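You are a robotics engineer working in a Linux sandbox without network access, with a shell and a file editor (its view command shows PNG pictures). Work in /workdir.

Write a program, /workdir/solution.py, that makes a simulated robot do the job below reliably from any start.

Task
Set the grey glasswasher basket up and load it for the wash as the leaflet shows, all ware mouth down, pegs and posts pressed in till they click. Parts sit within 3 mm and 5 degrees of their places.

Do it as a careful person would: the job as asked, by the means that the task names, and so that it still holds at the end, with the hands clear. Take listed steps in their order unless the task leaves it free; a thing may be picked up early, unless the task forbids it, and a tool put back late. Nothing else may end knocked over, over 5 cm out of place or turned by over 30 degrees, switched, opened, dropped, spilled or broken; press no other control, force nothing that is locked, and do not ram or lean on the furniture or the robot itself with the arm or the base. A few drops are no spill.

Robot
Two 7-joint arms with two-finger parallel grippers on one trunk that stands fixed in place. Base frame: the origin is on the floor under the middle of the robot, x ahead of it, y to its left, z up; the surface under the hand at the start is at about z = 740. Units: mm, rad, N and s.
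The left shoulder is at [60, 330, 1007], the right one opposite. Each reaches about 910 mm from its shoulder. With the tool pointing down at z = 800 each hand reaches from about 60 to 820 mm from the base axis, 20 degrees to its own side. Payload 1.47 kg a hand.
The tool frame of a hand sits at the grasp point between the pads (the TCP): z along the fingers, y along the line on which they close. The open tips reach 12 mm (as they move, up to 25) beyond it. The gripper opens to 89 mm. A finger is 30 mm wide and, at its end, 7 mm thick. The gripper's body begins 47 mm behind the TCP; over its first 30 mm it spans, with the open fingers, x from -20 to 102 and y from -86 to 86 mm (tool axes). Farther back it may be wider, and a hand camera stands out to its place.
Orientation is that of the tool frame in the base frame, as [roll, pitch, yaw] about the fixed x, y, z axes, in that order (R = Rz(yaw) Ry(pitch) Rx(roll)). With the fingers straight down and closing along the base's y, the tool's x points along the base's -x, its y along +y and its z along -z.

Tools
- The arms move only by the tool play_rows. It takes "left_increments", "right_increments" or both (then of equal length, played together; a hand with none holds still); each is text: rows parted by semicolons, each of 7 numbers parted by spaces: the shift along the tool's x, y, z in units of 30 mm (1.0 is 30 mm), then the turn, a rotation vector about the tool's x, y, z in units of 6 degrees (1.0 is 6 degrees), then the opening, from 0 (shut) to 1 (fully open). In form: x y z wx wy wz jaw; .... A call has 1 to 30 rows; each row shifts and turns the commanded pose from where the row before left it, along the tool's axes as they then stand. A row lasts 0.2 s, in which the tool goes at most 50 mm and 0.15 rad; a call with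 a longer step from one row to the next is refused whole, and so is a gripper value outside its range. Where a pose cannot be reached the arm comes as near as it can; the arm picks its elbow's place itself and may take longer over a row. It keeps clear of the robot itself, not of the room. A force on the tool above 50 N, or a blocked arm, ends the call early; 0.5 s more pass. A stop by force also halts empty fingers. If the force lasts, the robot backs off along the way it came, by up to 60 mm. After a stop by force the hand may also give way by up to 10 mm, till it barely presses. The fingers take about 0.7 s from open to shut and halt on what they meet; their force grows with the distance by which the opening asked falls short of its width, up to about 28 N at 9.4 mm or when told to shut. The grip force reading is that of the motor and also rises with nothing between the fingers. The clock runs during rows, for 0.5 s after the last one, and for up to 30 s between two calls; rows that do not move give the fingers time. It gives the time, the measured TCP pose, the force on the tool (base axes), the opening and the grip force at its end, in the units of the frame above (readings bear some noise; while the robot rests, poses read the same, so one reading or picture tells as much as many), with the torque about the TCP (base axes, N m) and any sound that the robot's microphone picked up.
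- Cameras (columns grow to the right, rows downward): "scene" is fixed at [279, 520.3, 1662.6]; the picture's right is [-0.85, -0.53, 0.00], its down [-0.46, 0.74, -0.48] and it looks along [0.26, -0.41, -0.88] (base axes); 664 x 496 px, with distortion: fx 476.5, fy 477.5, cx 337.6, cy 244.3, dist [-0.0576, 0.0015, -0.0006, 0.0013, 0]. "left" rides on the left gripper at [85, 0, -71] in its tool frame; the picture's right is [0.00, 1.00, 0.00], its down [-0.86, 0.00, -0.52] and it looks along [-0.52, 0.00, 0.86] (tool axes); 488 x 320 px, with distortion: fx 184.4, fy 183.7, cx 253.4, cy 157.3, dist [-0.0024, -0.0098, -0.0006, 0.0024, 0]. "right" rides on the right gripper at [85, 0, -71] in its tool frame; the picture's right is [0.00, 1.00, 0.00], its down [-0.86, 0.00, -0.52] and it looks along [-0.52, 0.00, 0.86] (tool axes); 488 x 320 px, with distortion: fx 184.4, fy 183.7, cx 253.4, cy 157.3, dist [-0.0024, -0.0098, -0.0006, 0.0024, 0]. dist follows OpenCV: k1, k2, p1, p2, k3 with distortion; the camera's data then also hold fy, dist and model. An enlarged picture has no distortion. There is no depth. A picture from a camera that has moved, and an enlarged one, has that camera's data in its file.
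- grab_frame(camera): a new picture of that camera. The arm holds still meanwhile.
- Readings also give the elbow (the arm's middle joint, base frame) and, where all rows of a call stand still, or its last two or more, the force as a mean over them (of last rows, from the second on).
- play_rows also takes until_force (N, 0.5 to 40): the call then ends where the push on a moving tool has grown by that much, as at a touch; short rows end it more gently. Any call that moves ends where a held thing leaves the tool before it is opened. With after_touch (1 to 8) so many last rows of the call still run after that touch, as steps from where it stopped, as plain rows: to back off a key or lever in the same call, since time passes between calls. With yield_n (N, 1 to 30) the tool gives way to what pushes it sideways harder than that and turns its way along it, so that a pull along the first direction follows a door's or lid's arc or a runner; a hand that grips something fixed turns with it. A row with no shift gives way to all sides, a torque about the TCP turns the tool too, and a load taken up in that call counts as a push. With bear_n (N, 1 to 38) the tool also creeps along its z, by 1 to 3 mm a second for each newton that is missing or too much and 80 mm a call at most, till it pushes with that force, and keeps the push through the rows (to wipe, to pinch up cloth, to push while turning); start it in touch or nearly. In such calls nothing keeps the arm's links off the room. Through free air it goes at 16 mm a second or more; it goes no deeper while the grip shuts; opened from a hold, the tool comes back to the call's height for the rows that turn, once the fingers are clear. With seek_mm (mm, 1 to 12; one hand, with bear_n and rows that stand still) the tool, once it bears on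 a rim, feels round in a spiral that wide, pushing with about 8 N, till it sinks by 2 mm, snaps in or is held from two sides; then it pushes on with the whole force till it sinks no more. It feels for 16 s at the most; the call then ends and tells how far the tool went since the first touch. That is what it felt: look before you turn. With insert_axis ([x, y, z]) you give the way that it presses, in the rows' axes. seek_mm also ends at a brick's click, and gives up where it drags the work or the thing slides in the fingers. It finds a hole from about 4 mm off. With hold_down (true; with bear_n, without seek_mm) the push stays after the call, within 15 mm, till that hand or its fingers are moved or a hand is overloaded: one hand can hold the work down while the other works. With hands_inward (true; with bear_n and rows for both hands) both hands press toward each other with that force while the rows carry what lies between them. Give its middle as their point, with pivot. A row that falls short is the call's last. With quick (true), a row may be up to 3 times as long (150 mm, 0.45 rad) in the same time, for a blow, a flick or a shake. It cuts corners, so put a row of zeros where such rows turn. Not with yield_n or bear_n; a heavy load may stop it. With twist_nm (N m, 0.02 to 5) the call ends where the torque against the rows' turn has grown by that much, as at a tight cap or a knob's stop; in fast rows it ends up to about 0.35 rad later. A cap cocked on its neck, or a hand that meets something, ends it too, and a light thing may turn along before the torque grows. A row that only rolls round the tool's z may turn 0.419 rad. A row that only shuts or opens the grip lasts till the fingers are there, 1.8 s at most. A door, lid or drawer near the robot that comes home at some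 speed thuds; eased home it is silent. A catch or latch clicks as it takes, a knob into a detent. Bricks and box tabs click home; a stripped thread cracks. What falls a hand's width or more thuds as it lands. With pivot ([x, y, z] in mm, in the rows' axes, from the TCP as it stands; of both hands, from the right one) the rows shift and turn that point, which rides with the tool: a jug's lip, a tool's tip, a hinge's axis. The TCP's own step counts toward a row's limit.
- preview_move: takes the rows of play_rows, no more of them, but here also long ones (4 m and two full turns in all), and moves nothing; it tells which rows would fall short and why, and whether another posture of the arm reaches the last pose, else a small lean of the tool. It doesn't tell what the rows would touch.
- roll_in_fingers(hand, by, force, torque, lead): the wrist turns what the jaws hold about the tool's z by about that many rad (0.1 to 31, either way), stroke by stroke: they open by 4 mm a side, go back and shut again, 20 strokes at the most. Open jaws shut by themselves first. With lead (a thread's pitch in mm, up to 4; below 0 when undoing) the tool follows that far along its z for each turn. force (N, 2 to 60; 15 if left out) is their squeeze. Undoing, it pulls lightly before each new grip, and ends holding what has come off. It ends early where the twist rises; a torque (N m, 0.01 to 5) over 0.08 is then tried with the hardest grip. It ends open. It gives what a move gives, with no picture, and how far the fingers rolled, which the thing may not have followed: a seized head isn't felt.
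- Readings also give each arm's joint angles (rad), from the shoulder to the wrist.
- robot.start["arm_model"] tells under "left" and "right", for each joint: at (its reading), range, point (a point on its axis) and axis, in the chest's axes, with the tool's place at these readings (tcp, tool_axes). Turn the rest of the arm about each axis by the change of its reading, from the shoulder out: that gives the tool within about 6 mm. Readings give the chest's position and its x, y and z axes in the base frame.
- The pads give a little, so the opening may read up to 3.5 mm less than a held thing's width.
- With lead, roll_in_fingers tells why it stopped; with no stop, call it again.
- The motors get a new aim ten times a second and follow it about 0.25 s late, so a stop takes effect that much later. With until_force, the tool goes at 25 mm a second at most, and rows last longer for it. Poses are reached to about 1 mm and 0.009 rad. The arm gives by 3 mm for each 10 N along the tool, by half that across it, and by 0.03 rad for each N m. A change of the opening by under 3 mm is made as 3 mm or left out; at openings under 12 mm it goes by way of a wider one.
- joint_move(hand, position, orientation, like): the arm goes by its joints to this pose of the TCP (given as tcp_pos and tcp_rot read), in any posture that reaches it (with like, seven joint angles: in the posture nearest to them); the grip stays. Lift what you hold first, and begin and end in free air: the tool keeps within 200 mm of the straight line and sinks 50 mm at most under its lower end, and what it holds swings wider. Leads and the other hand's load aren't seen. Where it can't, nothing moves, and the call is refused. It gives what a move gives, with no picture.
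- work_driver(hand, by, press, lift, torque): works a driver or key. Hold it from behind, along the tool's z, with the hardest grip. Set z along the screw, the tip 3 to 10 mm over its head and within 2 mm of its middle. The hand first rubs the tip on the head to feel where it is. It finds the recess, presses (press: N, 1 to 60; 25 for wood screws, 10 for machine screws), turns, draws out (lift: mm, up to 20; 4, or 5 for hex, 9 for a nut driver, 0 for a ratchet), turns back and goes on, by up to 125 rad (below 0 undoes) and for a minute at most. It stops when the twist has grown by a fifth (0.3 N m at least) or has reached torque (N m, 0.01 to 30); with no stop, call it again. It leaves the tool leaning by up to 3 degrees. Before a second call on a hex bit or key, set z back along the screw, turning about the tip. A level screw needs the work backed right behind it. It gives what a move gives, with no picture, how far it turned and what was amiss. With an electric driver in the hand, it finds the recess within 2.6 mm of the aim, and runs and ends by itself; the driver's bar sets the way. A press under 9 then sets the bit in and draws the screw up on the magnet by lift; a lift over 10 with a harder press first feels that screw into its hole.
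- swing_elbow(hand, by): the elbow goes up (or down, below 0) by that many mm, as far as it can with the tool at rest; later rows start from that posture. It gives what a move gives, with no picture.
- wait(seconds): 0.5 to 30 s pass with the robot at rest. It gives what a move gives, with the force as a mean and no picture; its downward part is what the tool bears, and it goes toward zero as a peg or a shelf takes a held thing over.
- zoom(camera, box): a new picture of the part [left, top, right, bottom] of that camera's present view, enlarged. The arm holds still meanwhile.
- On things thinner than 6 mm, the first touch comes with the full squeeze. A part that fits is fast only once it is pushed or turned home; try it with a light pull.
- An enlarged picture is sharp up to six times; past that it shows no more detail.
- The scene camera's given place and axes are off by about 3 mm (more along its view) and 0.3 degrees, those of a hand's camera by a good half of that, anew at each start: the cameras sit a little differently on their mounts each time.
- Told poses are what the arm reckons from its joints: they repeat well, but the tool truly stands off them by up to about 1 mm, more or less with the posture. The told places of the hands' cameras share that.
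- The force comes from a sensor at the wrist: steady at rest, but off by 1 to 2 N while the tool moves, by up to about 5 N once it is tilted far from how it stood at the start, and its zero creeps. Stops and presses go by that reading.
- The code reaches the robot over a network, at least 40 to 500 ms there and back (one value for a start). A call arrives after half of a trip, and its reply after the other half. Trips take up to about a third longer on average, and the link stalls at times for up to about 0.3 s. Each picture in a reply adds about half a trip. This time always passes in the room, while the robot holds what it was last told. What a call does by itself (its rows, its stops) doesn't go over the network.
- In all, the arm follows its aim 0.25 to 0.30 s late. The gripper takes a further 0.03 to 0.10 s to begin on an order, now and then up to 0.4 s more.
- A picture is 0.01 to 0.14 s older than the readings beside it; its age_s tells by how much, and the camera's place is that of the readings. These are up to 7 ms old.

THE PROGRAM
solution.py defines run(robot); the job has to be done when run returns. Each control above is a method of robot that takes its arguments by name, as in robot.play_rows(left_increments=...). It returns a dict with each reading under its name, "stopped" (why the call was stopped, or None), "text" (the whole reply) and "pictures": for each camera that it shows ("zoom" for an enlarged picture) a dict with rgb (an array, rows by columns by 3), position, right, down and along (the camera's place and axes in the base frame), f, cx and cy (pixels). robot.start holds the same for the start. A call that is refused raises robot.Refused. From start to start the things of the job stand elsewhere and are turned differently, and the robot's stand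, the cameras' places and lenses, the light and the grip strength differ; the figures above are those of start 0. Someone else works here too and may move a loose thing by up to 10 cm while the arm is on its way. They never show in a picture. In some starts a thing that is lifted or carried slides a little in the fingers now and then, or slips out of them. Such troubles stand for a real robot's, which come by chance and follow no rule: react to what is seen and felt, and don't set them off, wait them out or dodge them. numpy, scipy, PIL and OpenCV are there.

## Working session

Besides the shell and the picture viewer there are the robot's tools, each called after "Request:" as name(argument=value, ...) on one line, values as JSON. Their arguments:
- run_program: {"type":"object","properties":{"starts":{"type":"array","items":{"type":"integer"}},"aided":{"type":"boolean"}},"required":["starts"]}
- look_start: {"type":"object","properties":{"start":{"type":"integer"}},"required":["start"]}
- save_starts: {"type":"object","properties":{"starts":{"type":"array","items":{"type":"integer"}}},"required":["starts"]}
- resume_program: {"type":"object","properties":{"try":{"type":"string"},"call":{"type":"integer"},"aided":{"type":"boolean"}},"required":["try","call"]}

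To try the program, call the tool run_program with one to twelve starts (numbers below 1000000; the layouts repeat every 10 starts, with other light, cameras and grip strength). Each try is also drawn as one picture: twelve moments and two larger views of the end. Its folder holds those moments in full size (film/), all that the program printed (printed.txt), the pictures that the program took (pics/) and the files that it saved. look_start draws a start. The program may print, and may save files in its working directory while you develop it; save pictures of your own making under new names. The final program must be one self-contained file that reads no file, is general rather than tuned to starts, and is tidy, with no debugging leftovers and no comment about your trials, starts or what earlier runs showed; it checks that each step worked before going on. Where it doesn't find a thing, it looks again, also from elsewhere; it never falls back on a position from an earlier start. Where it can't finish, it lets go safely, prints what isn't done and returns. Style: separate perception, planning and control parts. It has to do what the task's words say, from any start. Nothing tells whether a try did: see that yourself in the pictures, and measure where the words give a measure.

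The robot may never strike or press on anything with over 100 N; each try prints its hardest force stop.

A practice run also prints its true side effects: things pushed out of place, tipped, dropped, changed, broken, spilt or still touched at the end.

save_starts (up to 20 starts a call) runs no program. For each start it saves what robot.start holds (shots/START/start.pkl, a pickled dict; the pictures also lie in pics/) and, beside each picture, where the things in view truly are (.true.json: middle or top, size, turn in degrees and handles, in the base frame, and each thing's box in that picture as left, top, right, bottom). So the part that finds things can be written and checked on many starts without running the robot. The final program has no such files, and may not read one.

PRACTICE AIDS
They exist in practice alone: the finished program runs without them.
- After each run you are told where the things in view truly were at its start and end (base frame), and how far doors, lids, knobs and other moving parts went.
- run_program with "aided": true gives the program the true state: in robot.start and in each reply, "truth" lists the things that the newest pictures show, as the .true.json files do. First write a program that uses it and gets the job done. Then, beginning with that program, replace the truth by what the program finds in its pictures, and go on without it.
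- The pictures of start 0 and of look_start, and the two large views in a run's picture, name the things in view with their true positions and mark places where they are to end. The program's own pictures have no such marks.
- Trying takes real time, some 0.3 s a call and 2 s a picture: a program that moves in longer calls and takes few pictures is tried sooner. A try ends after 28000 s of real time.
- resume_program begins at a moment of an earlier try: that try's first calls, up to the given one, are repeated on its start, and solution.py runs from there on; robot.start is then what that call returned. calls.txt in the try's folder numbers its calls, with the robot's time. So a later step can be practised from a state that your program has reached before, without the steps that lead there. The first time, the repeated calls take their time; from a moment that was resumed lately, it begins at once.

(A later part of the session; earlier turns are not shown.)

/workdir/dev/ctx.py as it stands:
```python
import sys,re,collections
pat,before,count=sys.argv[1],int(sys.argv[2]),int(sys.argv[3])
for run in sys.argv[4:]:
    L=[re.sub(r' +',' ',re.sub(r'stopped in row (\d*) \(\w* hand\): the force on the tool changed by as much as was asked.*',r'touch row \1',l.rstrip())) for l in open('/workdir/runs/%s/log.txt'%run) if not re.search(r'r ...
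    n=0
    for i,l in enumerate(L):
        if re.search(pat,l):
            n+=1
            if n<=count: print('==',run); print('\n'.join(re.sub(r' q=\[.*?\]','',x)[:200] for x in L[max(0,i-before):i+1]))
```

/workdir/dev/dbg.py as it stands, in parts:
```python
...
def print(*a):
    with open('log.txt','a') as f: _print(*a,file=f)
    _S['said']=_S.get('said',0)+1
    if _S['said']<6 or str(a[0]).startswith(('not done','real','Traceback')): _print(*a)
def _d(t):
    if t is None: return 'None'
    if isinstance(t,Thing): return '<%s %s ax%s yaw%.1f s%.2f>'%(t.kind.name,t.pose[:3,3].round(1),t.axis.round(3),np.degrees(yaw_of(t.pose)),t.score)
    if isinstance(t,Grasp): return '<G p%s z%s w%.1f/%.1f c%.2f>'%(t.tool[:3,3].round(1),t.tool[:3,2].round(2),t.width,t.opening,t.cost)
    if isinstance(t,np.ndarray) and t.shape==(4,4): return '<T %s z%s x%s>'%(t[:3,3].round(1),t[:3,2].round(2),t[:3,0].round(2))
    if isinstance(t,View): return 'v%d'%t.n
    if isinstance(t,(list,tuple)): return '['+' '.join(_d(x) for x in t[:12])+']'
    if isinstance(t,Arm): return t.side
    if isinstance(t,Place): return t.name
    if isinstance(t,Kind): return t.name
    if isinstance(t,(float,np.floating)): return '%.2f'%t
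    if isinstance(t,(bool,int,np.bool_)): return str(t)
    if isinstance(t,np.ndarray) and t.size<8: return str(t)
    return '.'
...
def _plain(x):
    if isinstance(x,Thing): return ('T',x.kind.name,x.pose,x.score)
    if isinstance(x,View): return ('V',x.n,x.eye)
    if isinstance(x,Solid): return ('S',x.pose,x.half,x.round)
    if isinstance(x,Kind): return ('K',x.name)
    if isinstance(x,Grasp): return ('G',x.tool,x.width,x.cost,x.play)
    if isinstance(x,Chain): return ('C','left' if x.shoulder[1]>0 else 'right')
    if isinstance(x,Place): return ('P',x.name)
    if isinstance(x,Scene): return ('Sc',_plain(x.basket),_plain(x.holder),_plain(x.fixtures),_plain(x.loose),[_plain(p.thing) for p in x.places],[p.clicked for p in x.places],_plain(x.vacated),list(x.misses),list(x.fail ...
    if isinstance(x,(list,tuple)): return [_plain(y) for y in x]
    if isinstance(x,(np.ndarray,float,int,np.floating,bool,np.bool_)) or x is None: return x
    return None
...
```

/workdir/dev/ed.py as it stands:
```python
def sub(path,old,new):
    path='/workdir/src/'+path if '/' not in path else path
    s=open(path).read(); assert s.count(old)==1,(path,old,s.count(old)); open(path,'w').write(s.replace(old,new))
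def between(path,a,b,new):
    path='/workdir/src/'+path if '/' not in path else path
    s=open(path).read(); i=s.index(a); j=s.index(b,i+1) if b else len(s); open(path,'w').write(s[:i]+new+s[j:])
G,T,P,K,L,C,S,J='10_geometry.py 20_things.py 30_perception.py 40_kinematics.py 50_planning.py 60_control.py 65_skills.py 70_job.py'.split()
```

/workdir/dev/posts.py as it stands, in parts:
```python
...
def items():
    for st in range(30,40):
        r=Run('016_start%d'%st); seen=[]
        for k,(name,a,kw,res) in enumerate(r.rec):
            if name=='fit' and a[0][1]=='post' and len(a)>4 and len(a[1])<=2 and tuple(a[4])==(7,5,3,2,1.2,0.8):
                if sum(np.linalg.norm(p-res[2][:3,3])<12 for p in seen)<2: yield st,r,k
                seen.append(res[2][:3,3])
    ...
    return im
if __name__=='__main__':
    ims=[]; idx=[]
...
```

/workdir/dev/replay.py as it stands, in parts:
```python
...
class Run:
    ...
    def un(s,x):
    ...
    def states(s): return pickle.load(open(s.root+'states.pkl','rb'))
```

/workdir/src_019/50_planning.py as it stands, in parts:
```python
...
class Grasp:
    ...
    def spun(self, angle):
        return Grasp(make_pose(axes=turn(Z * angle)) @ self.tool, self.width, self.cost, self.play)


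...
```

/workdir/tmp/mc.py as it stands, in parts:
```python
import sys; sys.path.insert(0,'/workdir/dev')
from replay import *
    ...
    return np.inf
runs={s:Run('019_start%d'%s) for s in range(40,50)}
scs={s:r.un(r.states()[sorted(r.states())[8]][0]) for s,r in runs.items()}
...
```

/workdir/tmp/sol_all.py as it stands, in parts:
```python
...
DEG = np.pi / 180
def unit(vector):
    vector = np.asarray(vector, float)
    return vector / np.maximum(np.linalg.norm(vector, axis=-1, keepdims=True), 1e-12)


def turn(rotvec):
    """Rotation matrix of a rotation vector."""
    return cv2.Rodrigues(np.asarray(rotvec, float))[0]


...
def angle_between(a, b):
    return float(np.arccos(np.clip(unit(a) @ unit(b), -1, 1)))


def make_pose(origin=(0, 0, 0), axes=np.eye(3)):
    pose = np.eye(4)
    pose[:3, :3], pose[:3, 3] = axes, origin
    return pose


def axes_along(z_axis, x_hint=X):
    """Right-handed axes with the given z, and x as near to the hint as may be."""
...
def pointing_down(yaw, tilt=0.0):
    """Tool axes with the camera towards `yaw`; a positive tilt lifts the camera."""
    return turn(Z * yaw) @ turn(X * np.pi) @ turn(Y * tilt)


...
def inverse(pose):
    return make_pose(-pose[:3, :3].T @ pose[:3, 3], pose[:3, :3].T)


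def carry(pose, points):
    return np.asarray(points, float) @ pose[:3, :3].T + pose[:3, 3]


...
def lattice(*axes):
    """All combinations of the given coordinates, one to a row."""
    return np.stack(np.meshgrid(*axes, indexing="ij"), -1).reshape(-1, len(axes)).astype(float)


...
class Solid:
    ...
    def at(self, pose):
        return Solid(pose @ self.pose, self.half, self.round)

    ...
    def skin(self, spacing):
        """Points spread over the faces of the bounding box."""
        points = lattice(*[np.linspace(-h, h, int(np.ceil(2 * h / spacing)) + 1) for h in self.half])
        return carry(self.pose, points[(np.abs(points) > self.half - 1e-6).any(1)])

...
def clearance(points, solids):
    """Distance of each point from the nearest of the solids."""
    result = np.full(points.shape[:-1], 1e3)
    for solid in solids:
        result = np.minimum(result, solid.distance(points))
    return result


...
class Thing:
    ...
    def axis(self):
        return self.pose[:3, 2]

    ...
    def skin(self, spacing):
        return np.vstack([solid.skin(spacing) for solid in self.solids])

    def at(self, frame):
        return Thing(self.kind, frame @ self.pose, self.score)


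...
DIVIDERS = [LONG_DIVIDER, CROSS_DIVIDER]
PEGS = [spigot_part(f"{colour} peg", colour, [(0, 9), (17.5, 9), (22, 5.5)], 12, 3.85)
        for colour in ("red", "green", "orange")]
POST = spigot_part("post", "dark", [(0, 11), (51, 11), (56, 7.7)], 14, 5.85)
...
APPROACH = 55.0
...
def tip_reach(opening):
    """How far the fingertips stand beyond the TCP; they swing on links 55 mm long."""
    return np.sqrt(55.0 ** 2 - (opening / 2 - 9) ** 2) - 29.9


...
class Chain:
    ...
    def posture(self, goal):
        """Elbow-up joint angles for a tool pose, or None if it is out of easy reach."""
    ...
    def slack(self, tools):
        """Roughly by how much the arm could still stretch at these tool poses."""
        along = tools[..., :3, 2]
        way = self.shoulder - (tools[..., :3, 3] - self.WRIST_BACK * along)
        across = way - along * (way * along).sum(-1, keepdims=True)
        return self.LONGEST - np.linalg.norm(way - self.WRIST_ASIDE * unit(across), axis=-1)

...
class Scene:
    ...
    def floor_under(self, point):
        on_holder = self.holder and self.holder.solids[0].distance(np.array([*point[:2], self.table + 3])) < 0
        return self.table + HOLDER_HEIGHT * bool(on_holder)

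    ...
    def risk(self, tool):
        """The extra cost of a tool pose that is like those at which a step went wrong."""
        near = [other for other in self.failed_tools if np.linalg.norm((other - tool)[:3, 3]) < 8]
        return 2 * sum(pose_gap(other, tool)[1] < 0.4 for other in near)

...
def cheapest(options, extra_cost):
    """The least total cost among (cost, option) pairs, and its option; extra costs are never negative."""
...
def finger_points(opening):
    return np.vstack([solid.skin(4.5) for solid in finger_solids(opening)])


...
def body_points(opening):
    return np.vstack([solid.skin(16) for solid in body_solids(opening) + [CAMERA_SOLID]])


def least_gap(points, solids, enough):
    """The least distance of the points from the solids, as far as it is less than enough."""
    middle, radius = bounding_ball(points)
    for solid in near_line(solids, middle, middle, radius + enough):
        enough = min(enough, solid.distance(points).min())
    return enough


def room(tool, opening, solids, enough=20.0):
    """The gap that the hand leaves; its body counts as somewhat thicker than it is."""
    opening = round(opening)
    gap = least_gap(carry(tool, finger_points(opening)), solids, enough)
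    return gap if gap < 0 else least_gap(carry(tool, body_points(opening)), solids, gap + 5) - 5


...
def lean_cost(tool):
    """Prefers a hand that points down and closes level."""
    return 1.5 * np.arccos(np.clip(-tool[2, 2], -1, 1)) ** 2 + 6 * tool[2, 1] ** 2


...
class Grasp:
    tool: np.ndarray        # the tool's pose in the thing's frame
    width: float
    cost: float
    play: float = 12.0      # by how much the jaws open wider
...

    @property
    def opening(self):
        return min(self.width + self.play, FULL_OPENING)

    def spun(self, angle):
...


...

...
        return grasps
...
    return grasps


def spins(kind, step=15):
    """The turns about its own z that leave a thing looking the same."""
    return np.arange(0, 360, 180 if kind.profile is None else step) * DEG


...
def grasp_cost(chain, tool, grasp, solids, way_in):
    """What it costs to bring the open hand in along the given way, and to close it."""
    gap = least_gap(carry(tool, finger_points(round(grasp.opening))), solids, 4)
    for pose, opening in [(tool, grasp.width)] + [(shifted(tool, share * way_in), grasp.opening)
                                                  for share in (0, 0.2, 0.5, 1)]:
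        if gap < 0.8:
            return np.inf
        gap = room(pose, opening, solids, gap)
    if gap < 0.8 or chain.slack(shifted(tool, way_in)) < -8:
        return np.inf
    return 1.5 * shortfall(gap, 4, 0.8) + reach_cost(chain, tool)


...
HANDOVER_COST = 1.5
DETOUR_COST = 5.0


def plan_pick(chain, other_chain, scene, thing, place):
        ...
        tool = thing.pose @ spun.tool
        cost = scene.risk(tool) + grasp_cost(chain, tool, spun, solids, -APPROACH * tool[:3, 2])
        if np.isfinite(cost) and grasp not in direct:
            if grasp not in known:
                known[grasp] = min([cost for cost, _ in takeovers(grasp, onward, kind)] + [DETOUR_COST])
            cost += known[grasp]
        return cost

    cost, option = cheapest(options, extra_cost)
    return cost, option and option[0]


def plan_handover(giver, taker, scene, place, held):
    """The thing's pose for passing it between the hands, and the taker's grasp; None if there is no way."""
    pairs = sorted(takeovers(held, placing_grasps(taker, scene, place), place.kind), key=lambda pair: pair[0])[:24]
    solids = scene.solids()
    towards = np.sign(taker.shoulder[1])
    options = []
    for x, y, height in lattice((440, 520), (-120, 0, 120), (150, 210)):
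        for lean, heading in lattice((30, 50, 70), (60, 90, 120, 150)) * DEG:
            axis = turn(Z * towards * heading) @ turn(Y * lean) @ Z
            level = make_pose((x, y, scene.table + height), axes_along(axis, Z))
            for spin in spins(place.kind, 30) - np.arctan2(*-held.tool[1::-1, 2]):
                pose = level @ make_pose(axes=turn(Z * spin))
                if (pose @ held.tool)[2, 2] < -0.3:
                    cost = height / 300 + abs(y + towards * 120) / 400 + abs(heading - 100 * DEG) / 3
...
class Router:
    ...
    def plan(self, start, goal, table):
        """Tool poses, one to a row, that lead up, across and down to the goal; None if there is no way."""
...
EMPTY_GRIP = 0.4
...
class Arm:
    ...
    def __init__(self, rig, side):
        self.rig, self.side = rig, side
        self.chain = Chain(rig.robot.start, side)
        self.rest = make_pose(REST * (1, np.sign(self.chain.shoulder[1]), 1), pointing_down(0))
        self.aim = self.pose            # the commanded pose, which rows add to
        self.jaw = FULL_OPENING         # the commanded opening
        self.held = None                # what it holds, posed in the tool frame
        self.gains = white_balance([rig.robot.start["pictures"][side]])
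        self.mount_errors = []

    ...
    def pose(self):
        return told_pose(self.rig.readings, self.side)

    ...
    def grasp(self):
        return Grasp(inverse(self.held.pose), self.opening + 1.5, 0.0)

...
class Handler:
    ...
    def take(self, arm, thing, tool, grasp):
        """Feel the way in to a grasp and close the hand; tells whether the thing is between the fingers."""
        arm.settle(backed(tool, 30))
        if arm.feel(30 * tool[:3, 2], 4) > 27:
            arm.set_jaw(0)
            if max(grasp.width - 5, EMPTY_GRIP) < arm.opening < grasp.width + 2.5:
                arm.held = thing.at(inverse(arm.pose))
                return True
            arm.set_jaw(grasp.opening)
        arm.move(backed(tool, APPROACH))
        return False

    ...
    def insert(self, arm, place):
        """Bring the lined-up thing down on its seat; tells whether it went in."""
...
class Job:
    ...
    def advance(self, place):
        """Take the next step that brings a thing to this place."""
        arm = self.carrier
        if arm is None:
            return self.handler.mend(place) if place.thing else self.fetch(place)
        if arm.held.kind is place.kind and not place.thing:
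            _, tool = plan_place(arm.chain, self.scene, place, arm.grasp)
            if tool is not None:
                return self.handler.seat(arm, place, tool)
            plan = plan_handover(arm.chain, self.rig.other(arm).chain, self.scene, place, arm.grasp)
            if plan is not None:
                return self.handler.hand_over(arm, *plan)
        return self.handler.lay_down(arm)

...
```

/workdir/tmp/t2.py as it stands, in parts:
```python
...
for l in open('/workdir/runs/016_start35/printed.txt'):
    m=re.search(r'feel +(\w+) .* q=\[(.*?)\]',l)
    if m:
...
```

```bash
cd /workdir; rm -rf src_019; cp -r src src_019; cat > tmp/e1.py <<'E'
import sys; sys.path.insert(0,'/workdir/dev')
from ed import *
sub(L,'''    play: float = 12.0      # by how much the jaws open wider
''','''    play: float = 12.0      # by how much the jaws open wider
    rough: bool = False     # whether the thing turns as the jaws close
''')
sub(L,'''        return Grasp(make_pose(axes=turn(Z * angle)) @ self.tool, self.width, self.cost, self.play)
''','''        return replace(self, tool=make_pose(axes=turn(Z * angle)) @ self.tool)
''')
sub(L,'''def spins(kind, step=15):''','''def rough_grasps(thing):
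    """Grasps askew of a peg or post that lies; they serve only to move it out of a tight spot."""
    kind, grasps = thing.kind, []
    if not kind.stem or abs(thing.axis[2]) > 0.35:
        return grasps
    pad = lattice(np.linspace(-14.5, 14.5, 30), [0], tip_reach(2 * kind.radius) - np.arange(37))
    for yaw, pitch in lattice(np.arange(0, 360, 15), np.arange(-56, 57, 8)) * DEG:
        level, lean = make_pose(thing.middle, pointing_down(yaw)), turn(Y * pitch)
        points, leaning = carry(inverse(level) @ thing.pose, np.vstack(kind.pieces)), pad @ lean.T
        sink = kind.radius - 2 - leaning[:, 2].max()
        touching = leaning[np.abs(leaning[:, 2] + sink) < 0.8, 0]
        for share, play in lattice((0.5, 0.25, 0.75), (10, 4)):
            aside = -touching.min() - share * np.ptp(touching)
            ends = np.linspace(points.min(0), points.max(0), 2)
            tool = level @ make_pose((aside, ends[:, 1].mean(), sink), lean)
            grasps.append(Grasp(inverse(thing.pose) @ tool, np.ptp(ends[:, 1]), abs(share - 0.5) + 2 / play, play, True))
    return grasps


def spins(kind, step=15):''')
E
python tmp/e1.py; cat > tmp/mc3.py <<'E'
import sys,re; sys.path.insert(0,'/workdir/dev')
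from replay import *
runs={s:Run('019_start%d'%s) for s in range(40,50)}
scs={s:r.un(r.states()[sorted(r.states())[8]][0]) for s,r in runs.items()}
def feas(chain,scene,thing):
    solids=scene.solids(); opts=[]
    for sp in rough_grasps(thing):
        tool=thing.pose@sp.tool
        if chain.slack(tool)>0: opts.append((sp.cost+lean_cost(tool),sp,tool))
    opts.sort(key=lambda o:o[0])
    for c,sp,tool in opts:
        e=grasp_cost(chain,tool,sp,solids,-APPROACH*tool[:3,2])
        if np.isfinite(e): return round(c+e,1),tool[:3,2].round(2),tool[:3,0].round(2),round(sp.width)
    return (np.inf,)
def cases():
  for l in open('tmp/mc1.txt').readlines()+open('tmp/mc2.txt').readlines():
    if 'inf' not in l: continue
    s=int(l[:2]); kind=POST if 'post' in l else PEGS[0]; m,_,ax=[np.array(x.split(),float) for x in re.findall(r'\[(.*?)\]',l)]
    sc=copy.copy(scs[s]); sc.loose=[]; loaded='inf inf' not in l
    sc.places=[replace(p,thing=Thing(p.kind,p.pose) if p.kind in DIVIDERS or loaded else None) for p in sc.places]
    ax=unit(np.r_[ax,0]); m[2]=sc.floor_under(m)+kind.radius
    yield l.strip(),runs[s],sc,Thing(kind,make_pose(m-ax*kind.height/2,axes_along(ax,Z)))
if __name__=='__main__':
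  for l,r,sc,t in cases():
    print(l,'|',*min((feas(ch,sc,t) for ch in r.chains.values()),key=lambda x:x[0]),'| fix gap %.0f'%clearance(t.skin(4),sc.fixtures).min(),flush=True)
E
OMP_NUM_THREADS=1 timeout 550 python tmp/mc3.py
```

```text
45 post [890. -88. 751.] [ 234. -239.] [-0.31  0.95] gap 130 inf inf | 3.0 [ 0.83 -0.   -0.56] [0.56 0.   0.83] 70 | fix gap 29
44 red peg [ 812. -467.  749.] [ 207. -469.] [0.52 0.85] gap 338 inf inf | 2.9 [ 0.41 -0.72 -0.56] [ 0.28 -0.48  0.83] 34 | fix gap 43
48 red peg [764. 212. 749.] [160.  62.] [0.52 0.85] gap 37 inf inf | 2.2 [ 0.27  0.07 -0.96] [-0.93 -0.25 -0.28] 29 | fix gap 2
45 post [598.  10. 751.] [ -57. -140.] [ 1.   -0.01] gap 11 2.5 inf | 1.0 [-0.04  0.13 -0.99] [ 0.26 -0.96 -0.14] 71 | fix gap 247
43 post [ 766. -119.  751.] [ 162. -119.] [-1.   -0.07] gap 8 0.4 inf | inf | fix gap 42
41 red peg [774. -89. 749.] [219. -90.] [-0.34  0.94] gap 87 inf inf | 1.0 [ 0.27 -0.07 -0.96] [-0.93  0.25 -0.28] 32 | fix gap 2
42 post [ 730. -172.  750.] [ 175. -124.] [ 0.99 -0.15] gap 6 1.9 inf | inf | fix gap 16
48 post [818.   3. 751.] [ 213. -147.] [ 0.81 -0.59] gap 51 4.2 inf | 3.0 [ 0.41  0.72 -0.56] [0.28 0.48 0.83] 71 | fix gap 23
44 red peg [750. -75. 749.] [145. -77.] [ 0.89 -0.45] gap 14 inf inf | inf | fix gap 57
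49 post [679.   5. 752.] [124.   5.] [0.01 1.  ] gap 3 inf inf | inf | fix gap 107
48 red peg [ 706. -316.  749.] [ 101. -466.] [ 0.99 -0.11] gap 325 inf inf | 0.8 [ 0.   -0.28 -0.96] [ 0.    0.96 -0.28] 35 | fix gap 6
49 post [680.  57. 752.] [125.  58.] [ 0.19 -0.98] gap 2 inf inf | inf | fix gap 102
47 post [765.  35. 751.] [160.  35.] [0.85 0.52] gap 14 1.4 inf | 1.6 [ 0.28 -0.   -0.96] [0.96 0.   0.28] 48 | fix gap 60
44 red peg [ 607. -141.  749.] [   2. -143.] [ 0.56 -0.83] gap 8 inf inf | 1.8 [ 0.   -0.28 -0.96] [ 0.    0.96 -0.28] 26 | fix gap 206
47 red peg [743.  39. 749.] [138.  39.] [-0.47  0.88] gap 19 inf inf | 0.7 [ 0.28 -0.   -0.96] [0.96 0.   0.28] 34 | fix gap 97
42 post [691.  27. 750.] [136.  75.] [0.06 1.  ] gap 14 inf inf | inf | fix gap 27
41 red peg [685. -10. 749.] [131. -11.] [-0.63 -0.78] gap 11 inf inf | 1.4 [ 0.14 -0.   -0.99] [0.99 0.   0.14] 31 | fix gap 94
43 post [ 838. -140.  751.] [ 234. -139.] [ 0.18 -0.98] gap 94 5.0 inf | 1.1 [ 0.51  0.14 -0.85] [0.82 0.22 0.53] 71 | fix gap 6
42 red peg [701. -75. 748.] [146. -27.] [-0.34  0.94] gap 26 inf inf | 0.8 [ 0.28  0.   -0.96] [-0.96  0.   -0.28] 35 | fix gap 7
45 red peg [ 849. -292.  749.] [ 194. -442.] [-0.27  0.96] gap 308 inf inf | 3.4 [ 0.53 -0.53 -0.67] [ 0.47 -0.47  0.74] 25 | fix gap 54
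48 post [741. 205. 751.] [137.  54.] [0.51 0.86] gap 3 inf inf | inf | fix gap 14
41 red peg [677.  92. 749.] [122.  91.] [-0.34  0.94] gap 4 inf inf | inf | fix gap 114
44 red peg [ 806. -467.  749.] [ 202. -470.] [0.98 0.2 ] gap 339 inf inf | 2.0 [ 0.17 -0.62 -0.77] [ 0.2  -0.74  0.64] 34 | fix gap 36
45 red peg [864. -36. 749.] [ 209. -186.] [-0.99 -0.11] gap 92 inf inf | 3.6 [ 0.59  0.59 -0.56] [0.4  0.4  0.83] 28 | fix gap 1
45 red peg [818.  70. 749.] [163. -80.] [-0.25 -0.97] gap 40 inf inf | inf | fix gap 37
47 red peg [824. -53. 749.] [219. -54.] [-0.88  0.47] gap 99 inf inf | 1.7 [ 0.53 -0.   -0.85] [0.85 0.   0.53] 25 | fix gap 8
45 red peg [828.  47. 749.] [ 173. -103.] [-0.83  0.55] gap 39 inf inf | inf | fix gap 24
45 post [808. 150. 751.] [153.  -0.] [-0.96 -0.29] gap 16 1.8 inf | inf | fix gap 6
43 red peg [826. -65. 749.] [222. -65.] [-0.07 -1.  ] gap 100 inf inf | 2.5 [ 0.51  0.14 -0.85] [0.82 0.22 0.53] 35 | fix gap 3
45 red peg [827.  56. 749.] [172. -94.] [0.17 0.99] gap 39 inf inf | inf | fix gap 31
48 red peg [734.  87. 749.] [129. -64.] [ 0.13 -0.99] gap 10 inf inf | inf | fix gap 34
44 red peg [ 537. -129.  749.] [ -67. -131.] [ 0.99 -0.13] gap 6 inf inf | inf | fix gap 275
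47 red peg [839.  96. 749.] [234.  96.] [-0.14  0.99] gap 101 inf inf | 1.7 [ 0.53 -0.   -0.85] [0.85 0.   0.53] 35 | fix gap 6
48 red peg [532.  13. 749.] [ -73. -137.] [-0.99 -0.13] gap 12 inf inf | 1.4 [ 0.    0.28 -0.96] [0.   0.96 0.28] 35 | fix gap 227
45 red peg [833. 171. 749.] [178.  21.] [0.44 0.9 ] gap 57 inf inf | 1.7 [ 0.53 -0.   -0.85] [0.85 0.   0.53] 34 | fix gap 6
44 post [784. -91. 751.] [179. -93.] [ 0.87 -0.49] gap 32 1.3 inf | inf | fix gap 9
45 red peg [ 881. -306.  749.] [ 226. -457.] [-0.2  -0.98] gap 321 inf inf | inf | fix gap 49
49 red peg [ 628. -136.  750.] [  73. -135.] [-0.95 -0.32] gap 10 inf inf | inf | fix gap 141
48 post [746.  42. 751.] [ 141. -108.] [ 0.07 -1.  ] gap 3 inf inf | 2.1 [ 0.28  0.   -0.96] [-0.96  0.   -0.28] 71 | fix gap 23
43 red peg [ 655. -151.  749.] [  51. -150.] [ 0.73 -0.68] gap 18 inf inf | 1.5 [ 0.  0. -1.] [-0.  1.  0.] 30 | fix gap 186
43 post [744. -66. 751.] [140. -65.] [-1.  0.] gap 2 0.5 inf | inf | fix gap 52
44 post [764. -25. 751.] [159. -27.] [ 0.62 -0.79] gap 22 3.2 inf | inf | fix gap 28
48 red peg [761. 224. 749.] [156.  74.] [0.3  0.95] gap 37 inf inf | inf | fix gap 6
44 red peg [733. -32. 749.] [128. -35.] [-0.02  1.  ] gap 9 inf inf | inf | fix gap 75
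42 red peg [708.  22. 748.] [153.  70.] [-0.67 -0.74] gap 33 inf inf | 2.0 [ 0.14  0.   -0.99] [-0.99  0.   -0.14] 30 | fix gap 5
41 red peg [695.  49. 749.] [141.  48.] [0.54 0.84] gap 17 inf inf | 0.5 [-0. -0. -1.] [1. 0. 0.] 33 | fix gap 92
43 post [801.  24. 751.] [197.  24.] [0.39 0.92] gap 68 3.7 inf | inf | fix gap -4
47 red peg [730.  52. 749.] [125.  51.] [-0.99  0.14] gap 4 inf inf | inf | fix gap 101
49 red peg [ 655. -372.  758.] [ 100. -371.] [ 0.76 -0.65] gap 225 inf inf | 1.5 [ 0. -0. -1.] [0.97 0.26 0.  ] 32 | fix gap 85
48 red peg [ 745. -313.  749.] [ 140. -463.] [ 0.6 -0.8] gap 312 inf inf | 1.7 [ 0.   -0.28 -0.96] [ 0.    0.96 -0.28] 27 | fix gap 5
```

```bash
cd /workdir; cat > tmp/mc4.py <<'E'
import sys; sys.path.insert(0,'/workdir/tmp')
from mc3 import *
ch=runs[45].chains['left']; P=ch.points
print(P,ch.axes,ch.low,ch.high, np.linalg.norm(P[3]-P[0]),np.linalg.norm(P[4]-P[3]),np.linalg.norm(P[5]-P[3]))
want=['[750. -75','[679.   5','[691.  27','[818.  70','[828.  47','[827.  56','[734.  87','[537. -129','[ 537. -129','[ 881. -306','[ 628. -136','[761. 224','[733. -32','[730.  52','[677.  92']
for l,r,sc,t in cases():
    if not any(w in l for w in want): continue
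    solids=sc.solids(); best=[]
    for side,ch in r.chains.items():
        for sp in rough_grasps(t):
            tool=t.pose@sp.tool; sl=ch.slack(tool)
            if sl<-15 or sp.play>5: continue
            f=least_gap(carry(tool,finger_points(round(sp.opening))),solids,10)
            if f<-3: continue
            b=least_gap(carry(tool,body_points(round(sp.opening))),solids,20)
            f2=least_gap(carry(tool,finger_points(round(sp.width))),solids,10)
            best.append((min(f,f2,b-2,sl/4+2),side,'f %.1f %.1f b %.1f slack %.0f'%(f,f2,b,sl),tool[:3,2].round(2),tool[:3,0].round(2),round(sp.width),ch.posture(tool) is not None))
    print(l)
    for b in sorted(best,key=lambda b:-b[0])[:2]: print('    ',*b[1:])
E
OMP_NUM_THREADS=1 timeout 550 python tmp/mc4.py
```

```text
[[  60.   329.9 1007. ]
 [  60.   329.9 1007. ]
 [ -20.7  274.8 1283.2]
 [  28.6  283.  1299.3]
 [ 366.6  362.2 1245.9]
 [ 366.6  362.2 1245.9]
 [ 439.9  381.9 1148.8]] [[ 0.    0.   -1.  ]
 [-0.56  0.83  0.  ]
 [ 0.28  0.19 -0.94]
 [-0.21  0.97  0.13]
 [-0.9  -0.24  0.36]
 [-0.26  0.97 -0.  ]
 [ 0.    0.    1.  ]] [-3.05 -2.02 -3.05 -0.05 -3.05 -1.66 -3.05] [3.05 2.06 3.05 3.16 3.05 3.11 3.05] 297.6992777955633 351.23809588368965 351.23809588368965
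44 red peg [750. -75. 749.] [145. -77.] [ 0.89 -0.45] gap 14 inf inf
     right f 3.6 3.4 b 4.3 slack 31 [ 0.27  0.07 -0.96] [0.93 0.25 0.28] 29 True
     right f 3.6 3.4 b 4.3 slack 31 [ 0.27  0.07 -0.96] [-0.93 -0.25 -0.28] 29 False
49 post [679.   5. 752.] [124.   5.] [0.01 1.  ] gap 3 inf inf
     right f 4.8 4.8 b 9.9 slack -3 [ 0. -0. -1.] [1. 0. 0.] 70 False
     right f 4.8 4.8 b 9.9 slack -3 [ 0.  0. -1.] [-1.  0.  0.] 70 False
42 post [691.  27. 750.] [136.  75.] [0.06 1.  ] gap 14 inf inf
     left f 3.0 3.5 b 6.5 slack -4 [ 0.  0. -1.] [-0.97  0.26  0.  ] 71 False
     left f 2.0 2.0 b 5.9 slack -6 [ 0.  0. -1.] [-1.  0.  0.] 71 False
41 red peg [677.  92. 749.] [122.  91.] [-0.34  0.94] gap 4 inf inf
     left f -2.2 -2.2 b 2.8 slack 42 [ 0. -0. -1.] [0. 1. 0.] 23 True
     left f -2.2 -2.2 b 2.8 slack 42 [-0.  0. -1.] [-0. -1.  0.] 23 True
45 red peg [818.  70. 749.] [163. -80.] [-0.25 -0.97] gap 40 inf inf
     left f 3.8 3.5 b 3.9 slack 1 [ 0.41 -0.   -0.91] [0.91 0.   0.41] 35 True
     left f 3.6 3.3 b 3.9 slack 15 [ 0.53 -0.   -0.85] [0.85 0.   0.53] 35 True
45 red peg [828.  47. 749.] [ 173. -103.] [-0.83  0.55] gap 39 inf inf
     left f 3.0 2.8 b 3.9 slack 1 [ 0.53 -0.   -0.85] [0.85 0.   0.53] 26 True
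     left f 2.9 2.8 b 3.9 slack 5 [ 0.51 -0.14 -0.85] [ 0.82 -0.22  0.53] 23 True
45 red peg [827.  56. 749.] [172. -94.] [0.17 0.99] gap 39 inf inf
     left f 3.6 3.3 b 3.9 slack 5 [ 0.51 -0.14 -0.85] [ 0.82 -0.22  0.53] 35 True
     left f 3.6 3.3 b 3.9 slack 4 [ 0.53 -0.   -0.85] [0.85 0.   0.53] 35 True
48 red peg [734.  87. 749.] [129. -64.] [ 0.13 -0.99] gap 10 inf inf
     left f 4.3 3.9 b 1.4 slack 17 [ 0.14  0.   -0.99] [-0.99  0.   -0.14] 35 False
     left f 2.9 2.9 b 1.7 slack -11 [ 0.  0. -1.] [-1.  0.  0.] 35 False
44 red peg [ 537. -129.  749.] [ -67. -131.] [ 0.99 -0.13] gap 6 inf inf
     right f 0.4 1.7 b 7.8 slack 218 [ 0.    0.28 -0.96] [0.   0.96 0.28] 35 True
     right f 0.4 1.7 b 7.8 slack 218 [-0.    0.28 -0.96] [-0.   -0.96 -0.28] 35 True
45 red peg [ 881. -306.  749.] [ 226. -457.] [-0.2  -0.98] gap 321 inf inf
     right f 3.1 2.8 b 4.1 slack 15 [ 0.64 -0.37 -0.67] [ 0.58 -0.33  0.74] 35 True
     right f 3.3 3.0 b 4.1 slack -1 [ 0.56 -0.32 -0.77] [-0.66  0.38 -0.64] 35 False
49 red peg [ 628. -136.  750.] [  73. -135.] [-0.95 -0.32] gap 10 inf inf
     right f 0.8 1.0 b 4.9 slack 112 [ 0.    0.14 -0.99] [0.   0.99 0.14] 35 True
     right f 0.8 1.0 b 4.9 slack 112 [-0.    0.14 -0.99] [-0.   -0.99 -0.14] 35 True
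48 red peg [761. 224. 749.] [156.  74.] [0.3  0.95] gap 37 inf inf
     left f 4.2 3.9 b 5.6 slack 39 [ 0.13 -0.04 -0.99] [-0.96  0.26 -0.14] 34 False
     left f 3.1 3.0 b 10.2 slack 30 [ 0.14  0.   -0.99] [-0.99  0.   -0.14] 35 False
44 red peg [733. -32. 749.] [128. -35.] [-0.02  1.  ] gap 9 inf inf
     right f 4.0 3.9 b 4.5 slack -3 [ 0.14 -0.   -0.99] [0.99 0.   0.14] 34 False
     right f 4.0 3.9 b 4.5 slack -3 [ 0.14  0.   -0.99] [-0.99  0.   -0.14] 34 False
47 red peg [730.  52. 749.] [125.  51.] [-0.99  0.14] gap 4 inf inf
     left f 1.4 1.4 b 2.1 slack 5 [ 0.14 -0.   -0.99] [0.99 0.   0.14] 20 True
     left f 1.4 1.4 b 2.1 slack 5 [ 0.14  0.   -0.99] [-0.99  0.   -0.14] 20 True
```

```bash
cd /workdir; cat > tmp/e2.py <<'E'
import sys; sys.path.insert(0,'/workdir/dev')
from ed import *
between(L,'def rough_grasps(thing):','def spins(kind','''def rough_grasps(thing):
    """Grasps askew of a peg or post that lies; they serve only to move it out of a tight spot."""
    kind, grasps = thing.kind, []
    pad = lattice(np.linspace(-14.5, 14.5, 30), [0], tip_reach(2 * kind.radius) - np.arange(37))
    for yaw, pitch in lattice(np.arange(0, 360, 15), np.arange(-54, 55, 6)) * DEG:
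        level, lean = make_pose(thing.middle, pointing_down(yaw)), turn(Y * pitch)
        between_jaws, leaning = carry(inverse(level) @ thing.pose, np.vstack(kind.pieces))[:, 1], pad @ lean.T
        width, middle = np.ptp(between_jaws), (between_jaws.min() + between_jaws.max()) / 2
        sink = kind.radius - 2 - leaning[:, 2].max()
        touching = leaning[np.abs(leaning[:, 2] + sink) < 0.8, 0]
        askew = np.sin(2 * angle_between(thing.axis, level[:3, 1])) ** 2
        for share, play in lattice((0.5, 0.25, 0.75), (10, 4)):
            tool = level @ make_pose((-touching.min() - share * np.ptp(touching), middle, sink), lean)
            grasps.append(Grasp(inverse(thing.pose) @ tool, width, askew + abs(2 * share - 1) + 2 / play, play, True))
    return grasps


''')
sub(L,'''def room(tool, opening, solids, enough=20.0):
    """The gap that the hand leaves; its body counts as somewhat thicker than it is."""''','''def room(tool, opening, solids, enough=20.0, margin=5.0):
    """The gap that the hand leaves; its body counts as thicker than it is by the margin."""''')
sub(L,"solids, gap + 5) - 5","solids, gap + margin) - margin")
sub(L,"        gap = room(pose, opening, solids, gap)\n","        gap = room(pose, opening, solids, gap, 1.5 if grasp.rough else 5)\n")
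sub(L,'''    cost, option = cheapest(options, extra_cost)
    return cost, option and option[0]
''','''    cost, option = cheapest(options, extra_cost)
    plans = [(cost, option and option[0])]
    if cost > ROUGH_COST and kind.stem and abs(thing.axis[2]) < 0.35:
        plans.append(plan_rough_pick(chain, scene, thing))
    return min(plans, key=lambda plan: plan[0])


def plan_rough_pick(chain, scene, thing):
    solids = scene.solids()

    def extra_cost(grasp):
        tool = thing.pose @ grasp.tool
        return scene.risk(tool) + grasp_cost(chain, tool, grasp, solids, -APPROACH * tool[:3, 2])

    return cheapest([(ROUGH_COST + grasp.cost + lean_cost(thing.pose @ grasp.tool), grasp)
                     for grasp in rough_grasps(thing) if chain.slack(thing.pose @ grasp.tool) > 0], extra_cost)
''')
sub(L,"DETOUR_COST = 5.0\n","DETOUR_COST = 5.0\nROUGH_COST = 8.0\n")
sub(C,"self.opening + 1.5, 0.0)","self.opening + 1.5, 0.0, rough=not self.held.score)")
sub(C,"# what it holds, posed in the tool frame","# what it holds, in the tool frame; with no score if that is unsure")
sub(S,'''            if max(grasp.width - 5, EMPTY_GRIP) < arm.opening < grasp.width + 2.5:
                arm.held = thing.at(inverse(arm.pose))
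''','''            if max(0 if grasp.rough else grasp.width - 5, EMPTY_GRIP) < arm.opening < grasp.width + 2.5:
                arm.held = Thing(thing.kind, inverse(arm.pose) @ thing.pose, 0 if grasp.rough else thing.score)
''')
sub(J,"if arm.held.kind is place.kind and not place.thing:","if arm.held.kind is place.kind and not place.thing and not arm.grasp.rough:")
E
python tmp/e2.py; sed -i "s/return ('G',x.tool,x.width,x.cost,x.play)/return ('G',x.tool,x.width,x.cost,x.play,x.rough)/; s/c%.2f>'%(t.tool\[:3,3\].round(1),t.tool\[:3,2\].round(2),t.width,t.opening,t.cost)/c%.2f%s>'%(t.tool[:3,3].round(1),t.tool[:3,2].round(2),t.width,t.opening,t.cost,' ROUGH'*t.rough)/" dev/dbg.py
sed -i 's/^    print(l,.|.,.*/    print(l,"|","%.1f"%min(plan_rough_pick(ch,sc,t)[0] for ch in r.chains.values()),"| fix gap %.0f"%clearance(t.skin(4),sc.fixtures).min(),flush=True)/' tmp/mc3.py; time OMP_NUM_THREADS=1 timeout 550 python tmp/mc3.py | grep "| inf"
```

```text
43 post [ 766. -119.  751.] [ 162. -119.] [-1.   -0.07] gap 8 0.4 inf | inf | fix gap 42
49 post [679.   5. 752.] [124.   5.] [0.01 1.  ] gap 3 inf inf | inf | fix gap 107
49 post [680.  57. 752.] [125.  58.] [ 0.19 -0.98] gap 2 inf inf | inf | fix gap 102
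42 post [691.  27. 750.] [136.  75.] [0.06 1.  ] gap 14 inf inf | inf | fix gap 27
41 red peg [677.  92. 749.] [122.  91.] [-0.34  0.94] gap 4 inf inf | inf | fix gap 114
45 red peg [864. -36. 749.] [ 209. -186.] [-0.99 -0.11] gap 92 inf inf | inf | fix gap 1
48 red peg [734.  87. 749.] [129. -64.] [ 0.13 -0.99] gap 10 inf inf | inf | fix gap 34
44 red peg [ 537. -129.  749.] [ -67. -131.] [ 0.99 -0.13] gap 6 inf inf | inf | fix gap 275
44 post [784. -91. 751.] [179. -93.] [ 0.87 -0.49] gap 32 1.3 inf | inf | fix gap 9
43 post [744. -66. 751.] [140. -65.] [-1.  0.] gap 2 0.5 inf | inf | fix gap 52
48 red peg [761. 224. 749.] [156.  74.] [0.3  0.95] gap 37 inf inf | inf | fix gap 6
44 red peg [733. -32. 749.] [128. -35.] [-0.02  1.  ] gap 9 inf inf | inf | fix gap 75
47 red peg [730.  52. 749.] [125.  51.] [-0.99  0.14] gap 4 inf inf | inf | fix gap 101
real	0m34.292s
user	0m34.092s
sys	0m0.078s
```

```bash
cd /workdir; python dev/ctx.py "did not come between" 14 3 019_start41 019_start49 | cut -c1-190
```

```text
== 019_start41
[ 433 #240] measure red peg [v79 v80] -> None ERR [-0.8 -0.04 0.42] 0.9mm 0.3deg s0.90 clicks 1
[ 438 #242] > inspect <green peg [ 362.7 -202. 746.4] ax[-0.5 0.86 -0.02] yaw29.9 s0.84>
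[ 450 #247] find_round r162 green peg [v81 v82] [-252.52 -132.52] 6 -> [<green peg [ 362.3 -202.6 749.3] ax[-0.48 0.88 0.04] yaw28.3 s0.96>]
[ 450 #247] find_round r164 post [v81 v82] [-252.52 -132.52] -> [<post [ 278.7 -124. 751.3] ax[ 0.65 -0.68 0.34] yaw38.4 s0.45> <post [ 317.3 -179.5 792. ] ax[ 0.02 -1. 0.03] yaw1.2 s0.43> <
[ 450 #247] fit r165 [v81 v82] -> <green peg [ 362.2 -202.5 749.1] ax[-0.48 0.88 0.04] yaw29.3 s0.94>
[ 450 #247] refit_spigot r166 [v81 v82] -> <green peg [ 362.1 -202.5 749. ] ax[-0.48 0.88 0.05] yaw29.4 s0.95>
[ 450 #247] laid_flat r167 [v81 v82] -> <green peg [ 362.2 -202.6 749.1] ax[-0.48 0.88 0. ] yaw28.9 s0.95>
[ 450 #247] plan_pick r168 green peg -> [3.43 <G p[ 7.3 -20.1 -18. ] z[-0.34 0.94 0. ] w7.7/13.7 c1.15>] (38s)
[ 450 #247] plan_pick r169 green peg -> [3.14 <G p[ 3.3 -18.6 -18. ] z[-0.17 0.98 0. ] w7.7/13.7 c0.80>] (40s)
[ 450 #247] > pick <green peg [ 362.3 -202.6 749.3] ax[-0.48 0.88 0.04] yaw28.3 s0.96> [v81 v82] <G p[ 3.3 -18.6 -18. ] z[-0.17 0.98 0. ] w7.7/13.7 c0.80> left
[ 491 #251] fit r170 [v81 v82 v83] -> <green peg [ 362.1 -202.4 750.3] ax[-0.49 0.87 0.04] yaw28.7 s0.96>
[ 499 #255] ~ play_rows touch row 15
[ 499 #255] feel left [ 1.32 2.06 -29.9 ] 4 -> 26.37 of 30.0 f4 F=[-0.9 0.4 0.6] (2s)
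[ 501 #256] take left -> False w=13.6 F=[-0.6 0.7 0.4] (5s)
green peg: the green peg did not come between the fingers
== 019_start41
[ 516 #263] > inspect <green peg [ 362.3 -202.5 748.1] ax[-0.49 0.87 0.04] yaw29.0 s0.89>
[ 526 #267] find_round r175 green peg [v87 v88] [-252.9 -132.9] 6 -> [<green peg [ 362.5 -202. 748.1] ax[-0.48 0.88 -0. ] yaw28.6 s0.98>]
[ 526 #267] find_round r177 post [v87 v88] [-252.9 -132.9] -> [<post [ 360.4 -263.1 811.9] ax[ 0.83 0.52 -0.2 ] yaw-57.7 s0.56>] (2s)
[ 526 #267] refit_spigot r178 [v87 v88] -> <post [ 362.1 -245.7 830. ] ax[ 0.81 0.16 -0.56] yaw-73.9 s0.60>
[ 526 #267] fit r179 [v87 v88] -> <green peg [ 362.6 -201.8 747.9] ax[-0.49 0.87 0.02] yaw29.0 s0.98>
[ 526 #267] refit_spigot r180 [v87 v88] -> <green peg [ 362.5 -201.8 748. ] ax[-0.48 0.87 0.02] yaw28.9 s1.00>
[ 526 #267] laid_flat r181 [v87 v88] -> <green peg [ 362.5 -201.9 748.7] ax[-0.47 0.88 0. ] yaw28.2 s0.99>
[ 526 #267] plan_pick r182 green peg -> [4.36 <G p[ 6.4 -17.7 -18. ] z[-0.34 0.94 0. ] w7.7/13.7 c0.65>] (36s)
[ 526 #267] plan_pick r183 green peg -> [5.21 <G p[ 3.5 -19.6 -18. ] z[-0.17 0.98 0. ] w7.7/13.7 c1.01>] (16s)
[ 526 #267] > pick <green peg [ 362.5 -201.9 748.7] ax[-0.47 0.88 0. ] yaw28.2 s0.99> [v87 v88] <G p[ 6.4 -17.7 -18. ] z[-0.34 0.94 0. ] w7.7/13.7 c0.65> right
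[ 560 #270] fit r184 [v87 v88 v89] -> <green peg [ 362.3 -202.1 748.7] ax[-0.48 0.88 -0. ] yaw28.5 s1.00>
[ 567 #274] ~ play_rows touch row 13
[ 567 #274] feel right [ -6.5 -3.65 -29.06] 4 -> 21.18 of 30.0 f4 F=[0.6 0.2 1. ] (2s)
[ 569 #275] take right -> False w=14.0 F=[ 0.9 -0.3 0.5] (5s)
green peg: the green peg did not come between the fingers
== 019_start41
[ 582 #282] > inspect <green peg [ 361.9 -202. 747.4] ax[-0.48 0.87 -0.02] yaw28.8 s0.92>
[ 591 #286] find_round r188 green peg [v93 v94] [-252.38 -132.38] 6 -> [<green peg [ 362.5 -202.9 749.1] ax[-0.48 0.87 0.04] yaw28.6 s0.96>]
[ 591 #286] find_round r190 post [v93 v94] [-252.38 -132.38] -> [<post [ 270.6 -157.1 735.5] ax[0.82 0.16 0.55] yaw-34.2 s0.45> <post [ 324.1 -138.7 792.8] ax[-0.54 -0.83 -0.14] yaw-32.8 s0.
[ 591 #286] fit r191 [v93 v94] -> <green peg [ 362.4 -202.8 749. ] ax[-0.48 0.88 0.05] yaw29.4 s0.94>
[ 591 #286] refit_spigot r192 [v93 v94] -> <green peg [ 362.4 -202.8 749. ] ax[-0.48 0.88 0.04] yaw29.1 s0.94>
[ 591 #286] laid_flat r193 [v93 v94] -> <green peg [ 362.4 -203. 749.1] ax[-0.48 0.88 0. ] yaw28.8 s0.93>
[ 591 #286] plan_pick r194 green peg -> [5.31 <G p[ 10.7 -18.5 -18. ] z[-0.5 0.87 0. ] w7.7/13.7 c1.30>] (81s)
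[ 591 #286] plan_pick r195 green peg -> [5.09 <G p[ 3.3 -18.6 -18. ] z[-0.17 0.98 0. ] w7.7/13.7 c0.80>] (11s)
[ 591 #286] > pick <green peg [ 362.5 -202.9 749.1] ax[-0.48 0.87 0.04] yaw28.6 s0.96> [v93 v94] <G p[ 3.3 -18.6 -18. ] z[-0.17 0.98 0. ] w7.7/13.7 c0.80> left
[ 627 #288] change_posture right -> None
[ 633 #290] fit r196 [v93 v94 v95] -> <green peg [ 362.4 -202.7 750.5] ax[-0.49 0.87 0.04] yaw28.8 s0.93>
[ 638 #292] ~ play_rows touch row 16
[ 638 #292] feel left [ -0.51 1.07 -29.98] 4 -> 25.71 of 30.0 f4 F=[-0.8 -0.2 0.8] (2s)
[ 640 #293] take left -> False w=13.6 F=[-0.6 0.1 0.3] (5s)
green peg: the green peg did not come between the fingers
== 019_start49
[ 424 #227] > inspect <green peg [ 372.4 -260.8 750.3] ax[-0.93 -0.36 0.03] yaw-69.2 s0.87>
[ 436 #232] find_round r142 green peg [v72 v73] [-324.77 -204.77] 6 -> [<green peg [ 371.4 -261.5 749.9] ax[-0.93 -0.37 0.01] yaw-67.9 s0.98>]
[ 436 #232] find_round r144 post [v72 v73] [-324.77 -204.77] -> [<post [ 303.1 -241. 734.3] ax[ 0.07 -0.09 0.99] yaw0.9 s0.54> <post [ 312.6 -288.8 726.9] ax[-0.06 0.03 1. ] yaw-2.0 s0.45> <
[ 436 #232] refit_spigot r145 [v72 v73] -> <post [ 302.7 -240.4 728.5] ax[ 0.07 -0.09 0.99] yaw-1.4 s0.56>
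[ 436 #232] fit r146 [v72 v73] -> <green peg [ 371.4 -261.5 749.7] ax[-0.93 -0.37 0.02] yaw-68.2 s0.99>
[ 436 #232] refit_spigot r147 [v72 v73] -> <green peg [ 371.3 -261.4 749.8] ax[-0.93 -0.37 0.02] yaw-68.5 s0.99>
[ 436 #232] laid_flat r148 [v72 v73] -> <green peg [ 371.3 -261.4 749.7] ax[-0.93 -0.37 0. ] yaw-68.2 s0.99>
[ 436 #232] plan_pick r149 green peg -> [5.33 <G p[ 3.7 21. -18. ] z[-0.17 -0.98 0. ] w7.7/13.7 c1.30>] (32s)
[ 436 #232] plan_pick r150 green peg -> [2.26 <G p[ -6.8 18.7 -18. ] z[ 0.34 -0.94 0. ] w7.7/20.7 c0.51>] (21s)
[ 436 #232] > pick <green peg [ 371.3 -261.4 749.7] ax[-0.93 -0.37 0. ] yaw-68.2 s0.99> [v72 v73] <G p[ -6.8 18.7 -18. ] z[ 0.34 -0.94 0. ] w7.7/20.7 c0.51> left
[ 466 #236] fit r151 [v72 v73 v74] -> <green peg [ 371.5 -261.7 750.4] ax[-0.93 -0.38 0.02] yaw-68.3 s0.98>
[ 472 #240] ~ play_rows touch row 13
[ 472 #240] feel left [ 0.59 -2.81 -29.86] 4 -> 17.60 of 30.0 f4 F=[ 0.1 -0.1 0.7] (2s)
[ 474 #241] take left -> False w=20.5 F=[-0.1 0.3 0.1] (5s)
green peg: the green peg did not come between the fingers
```

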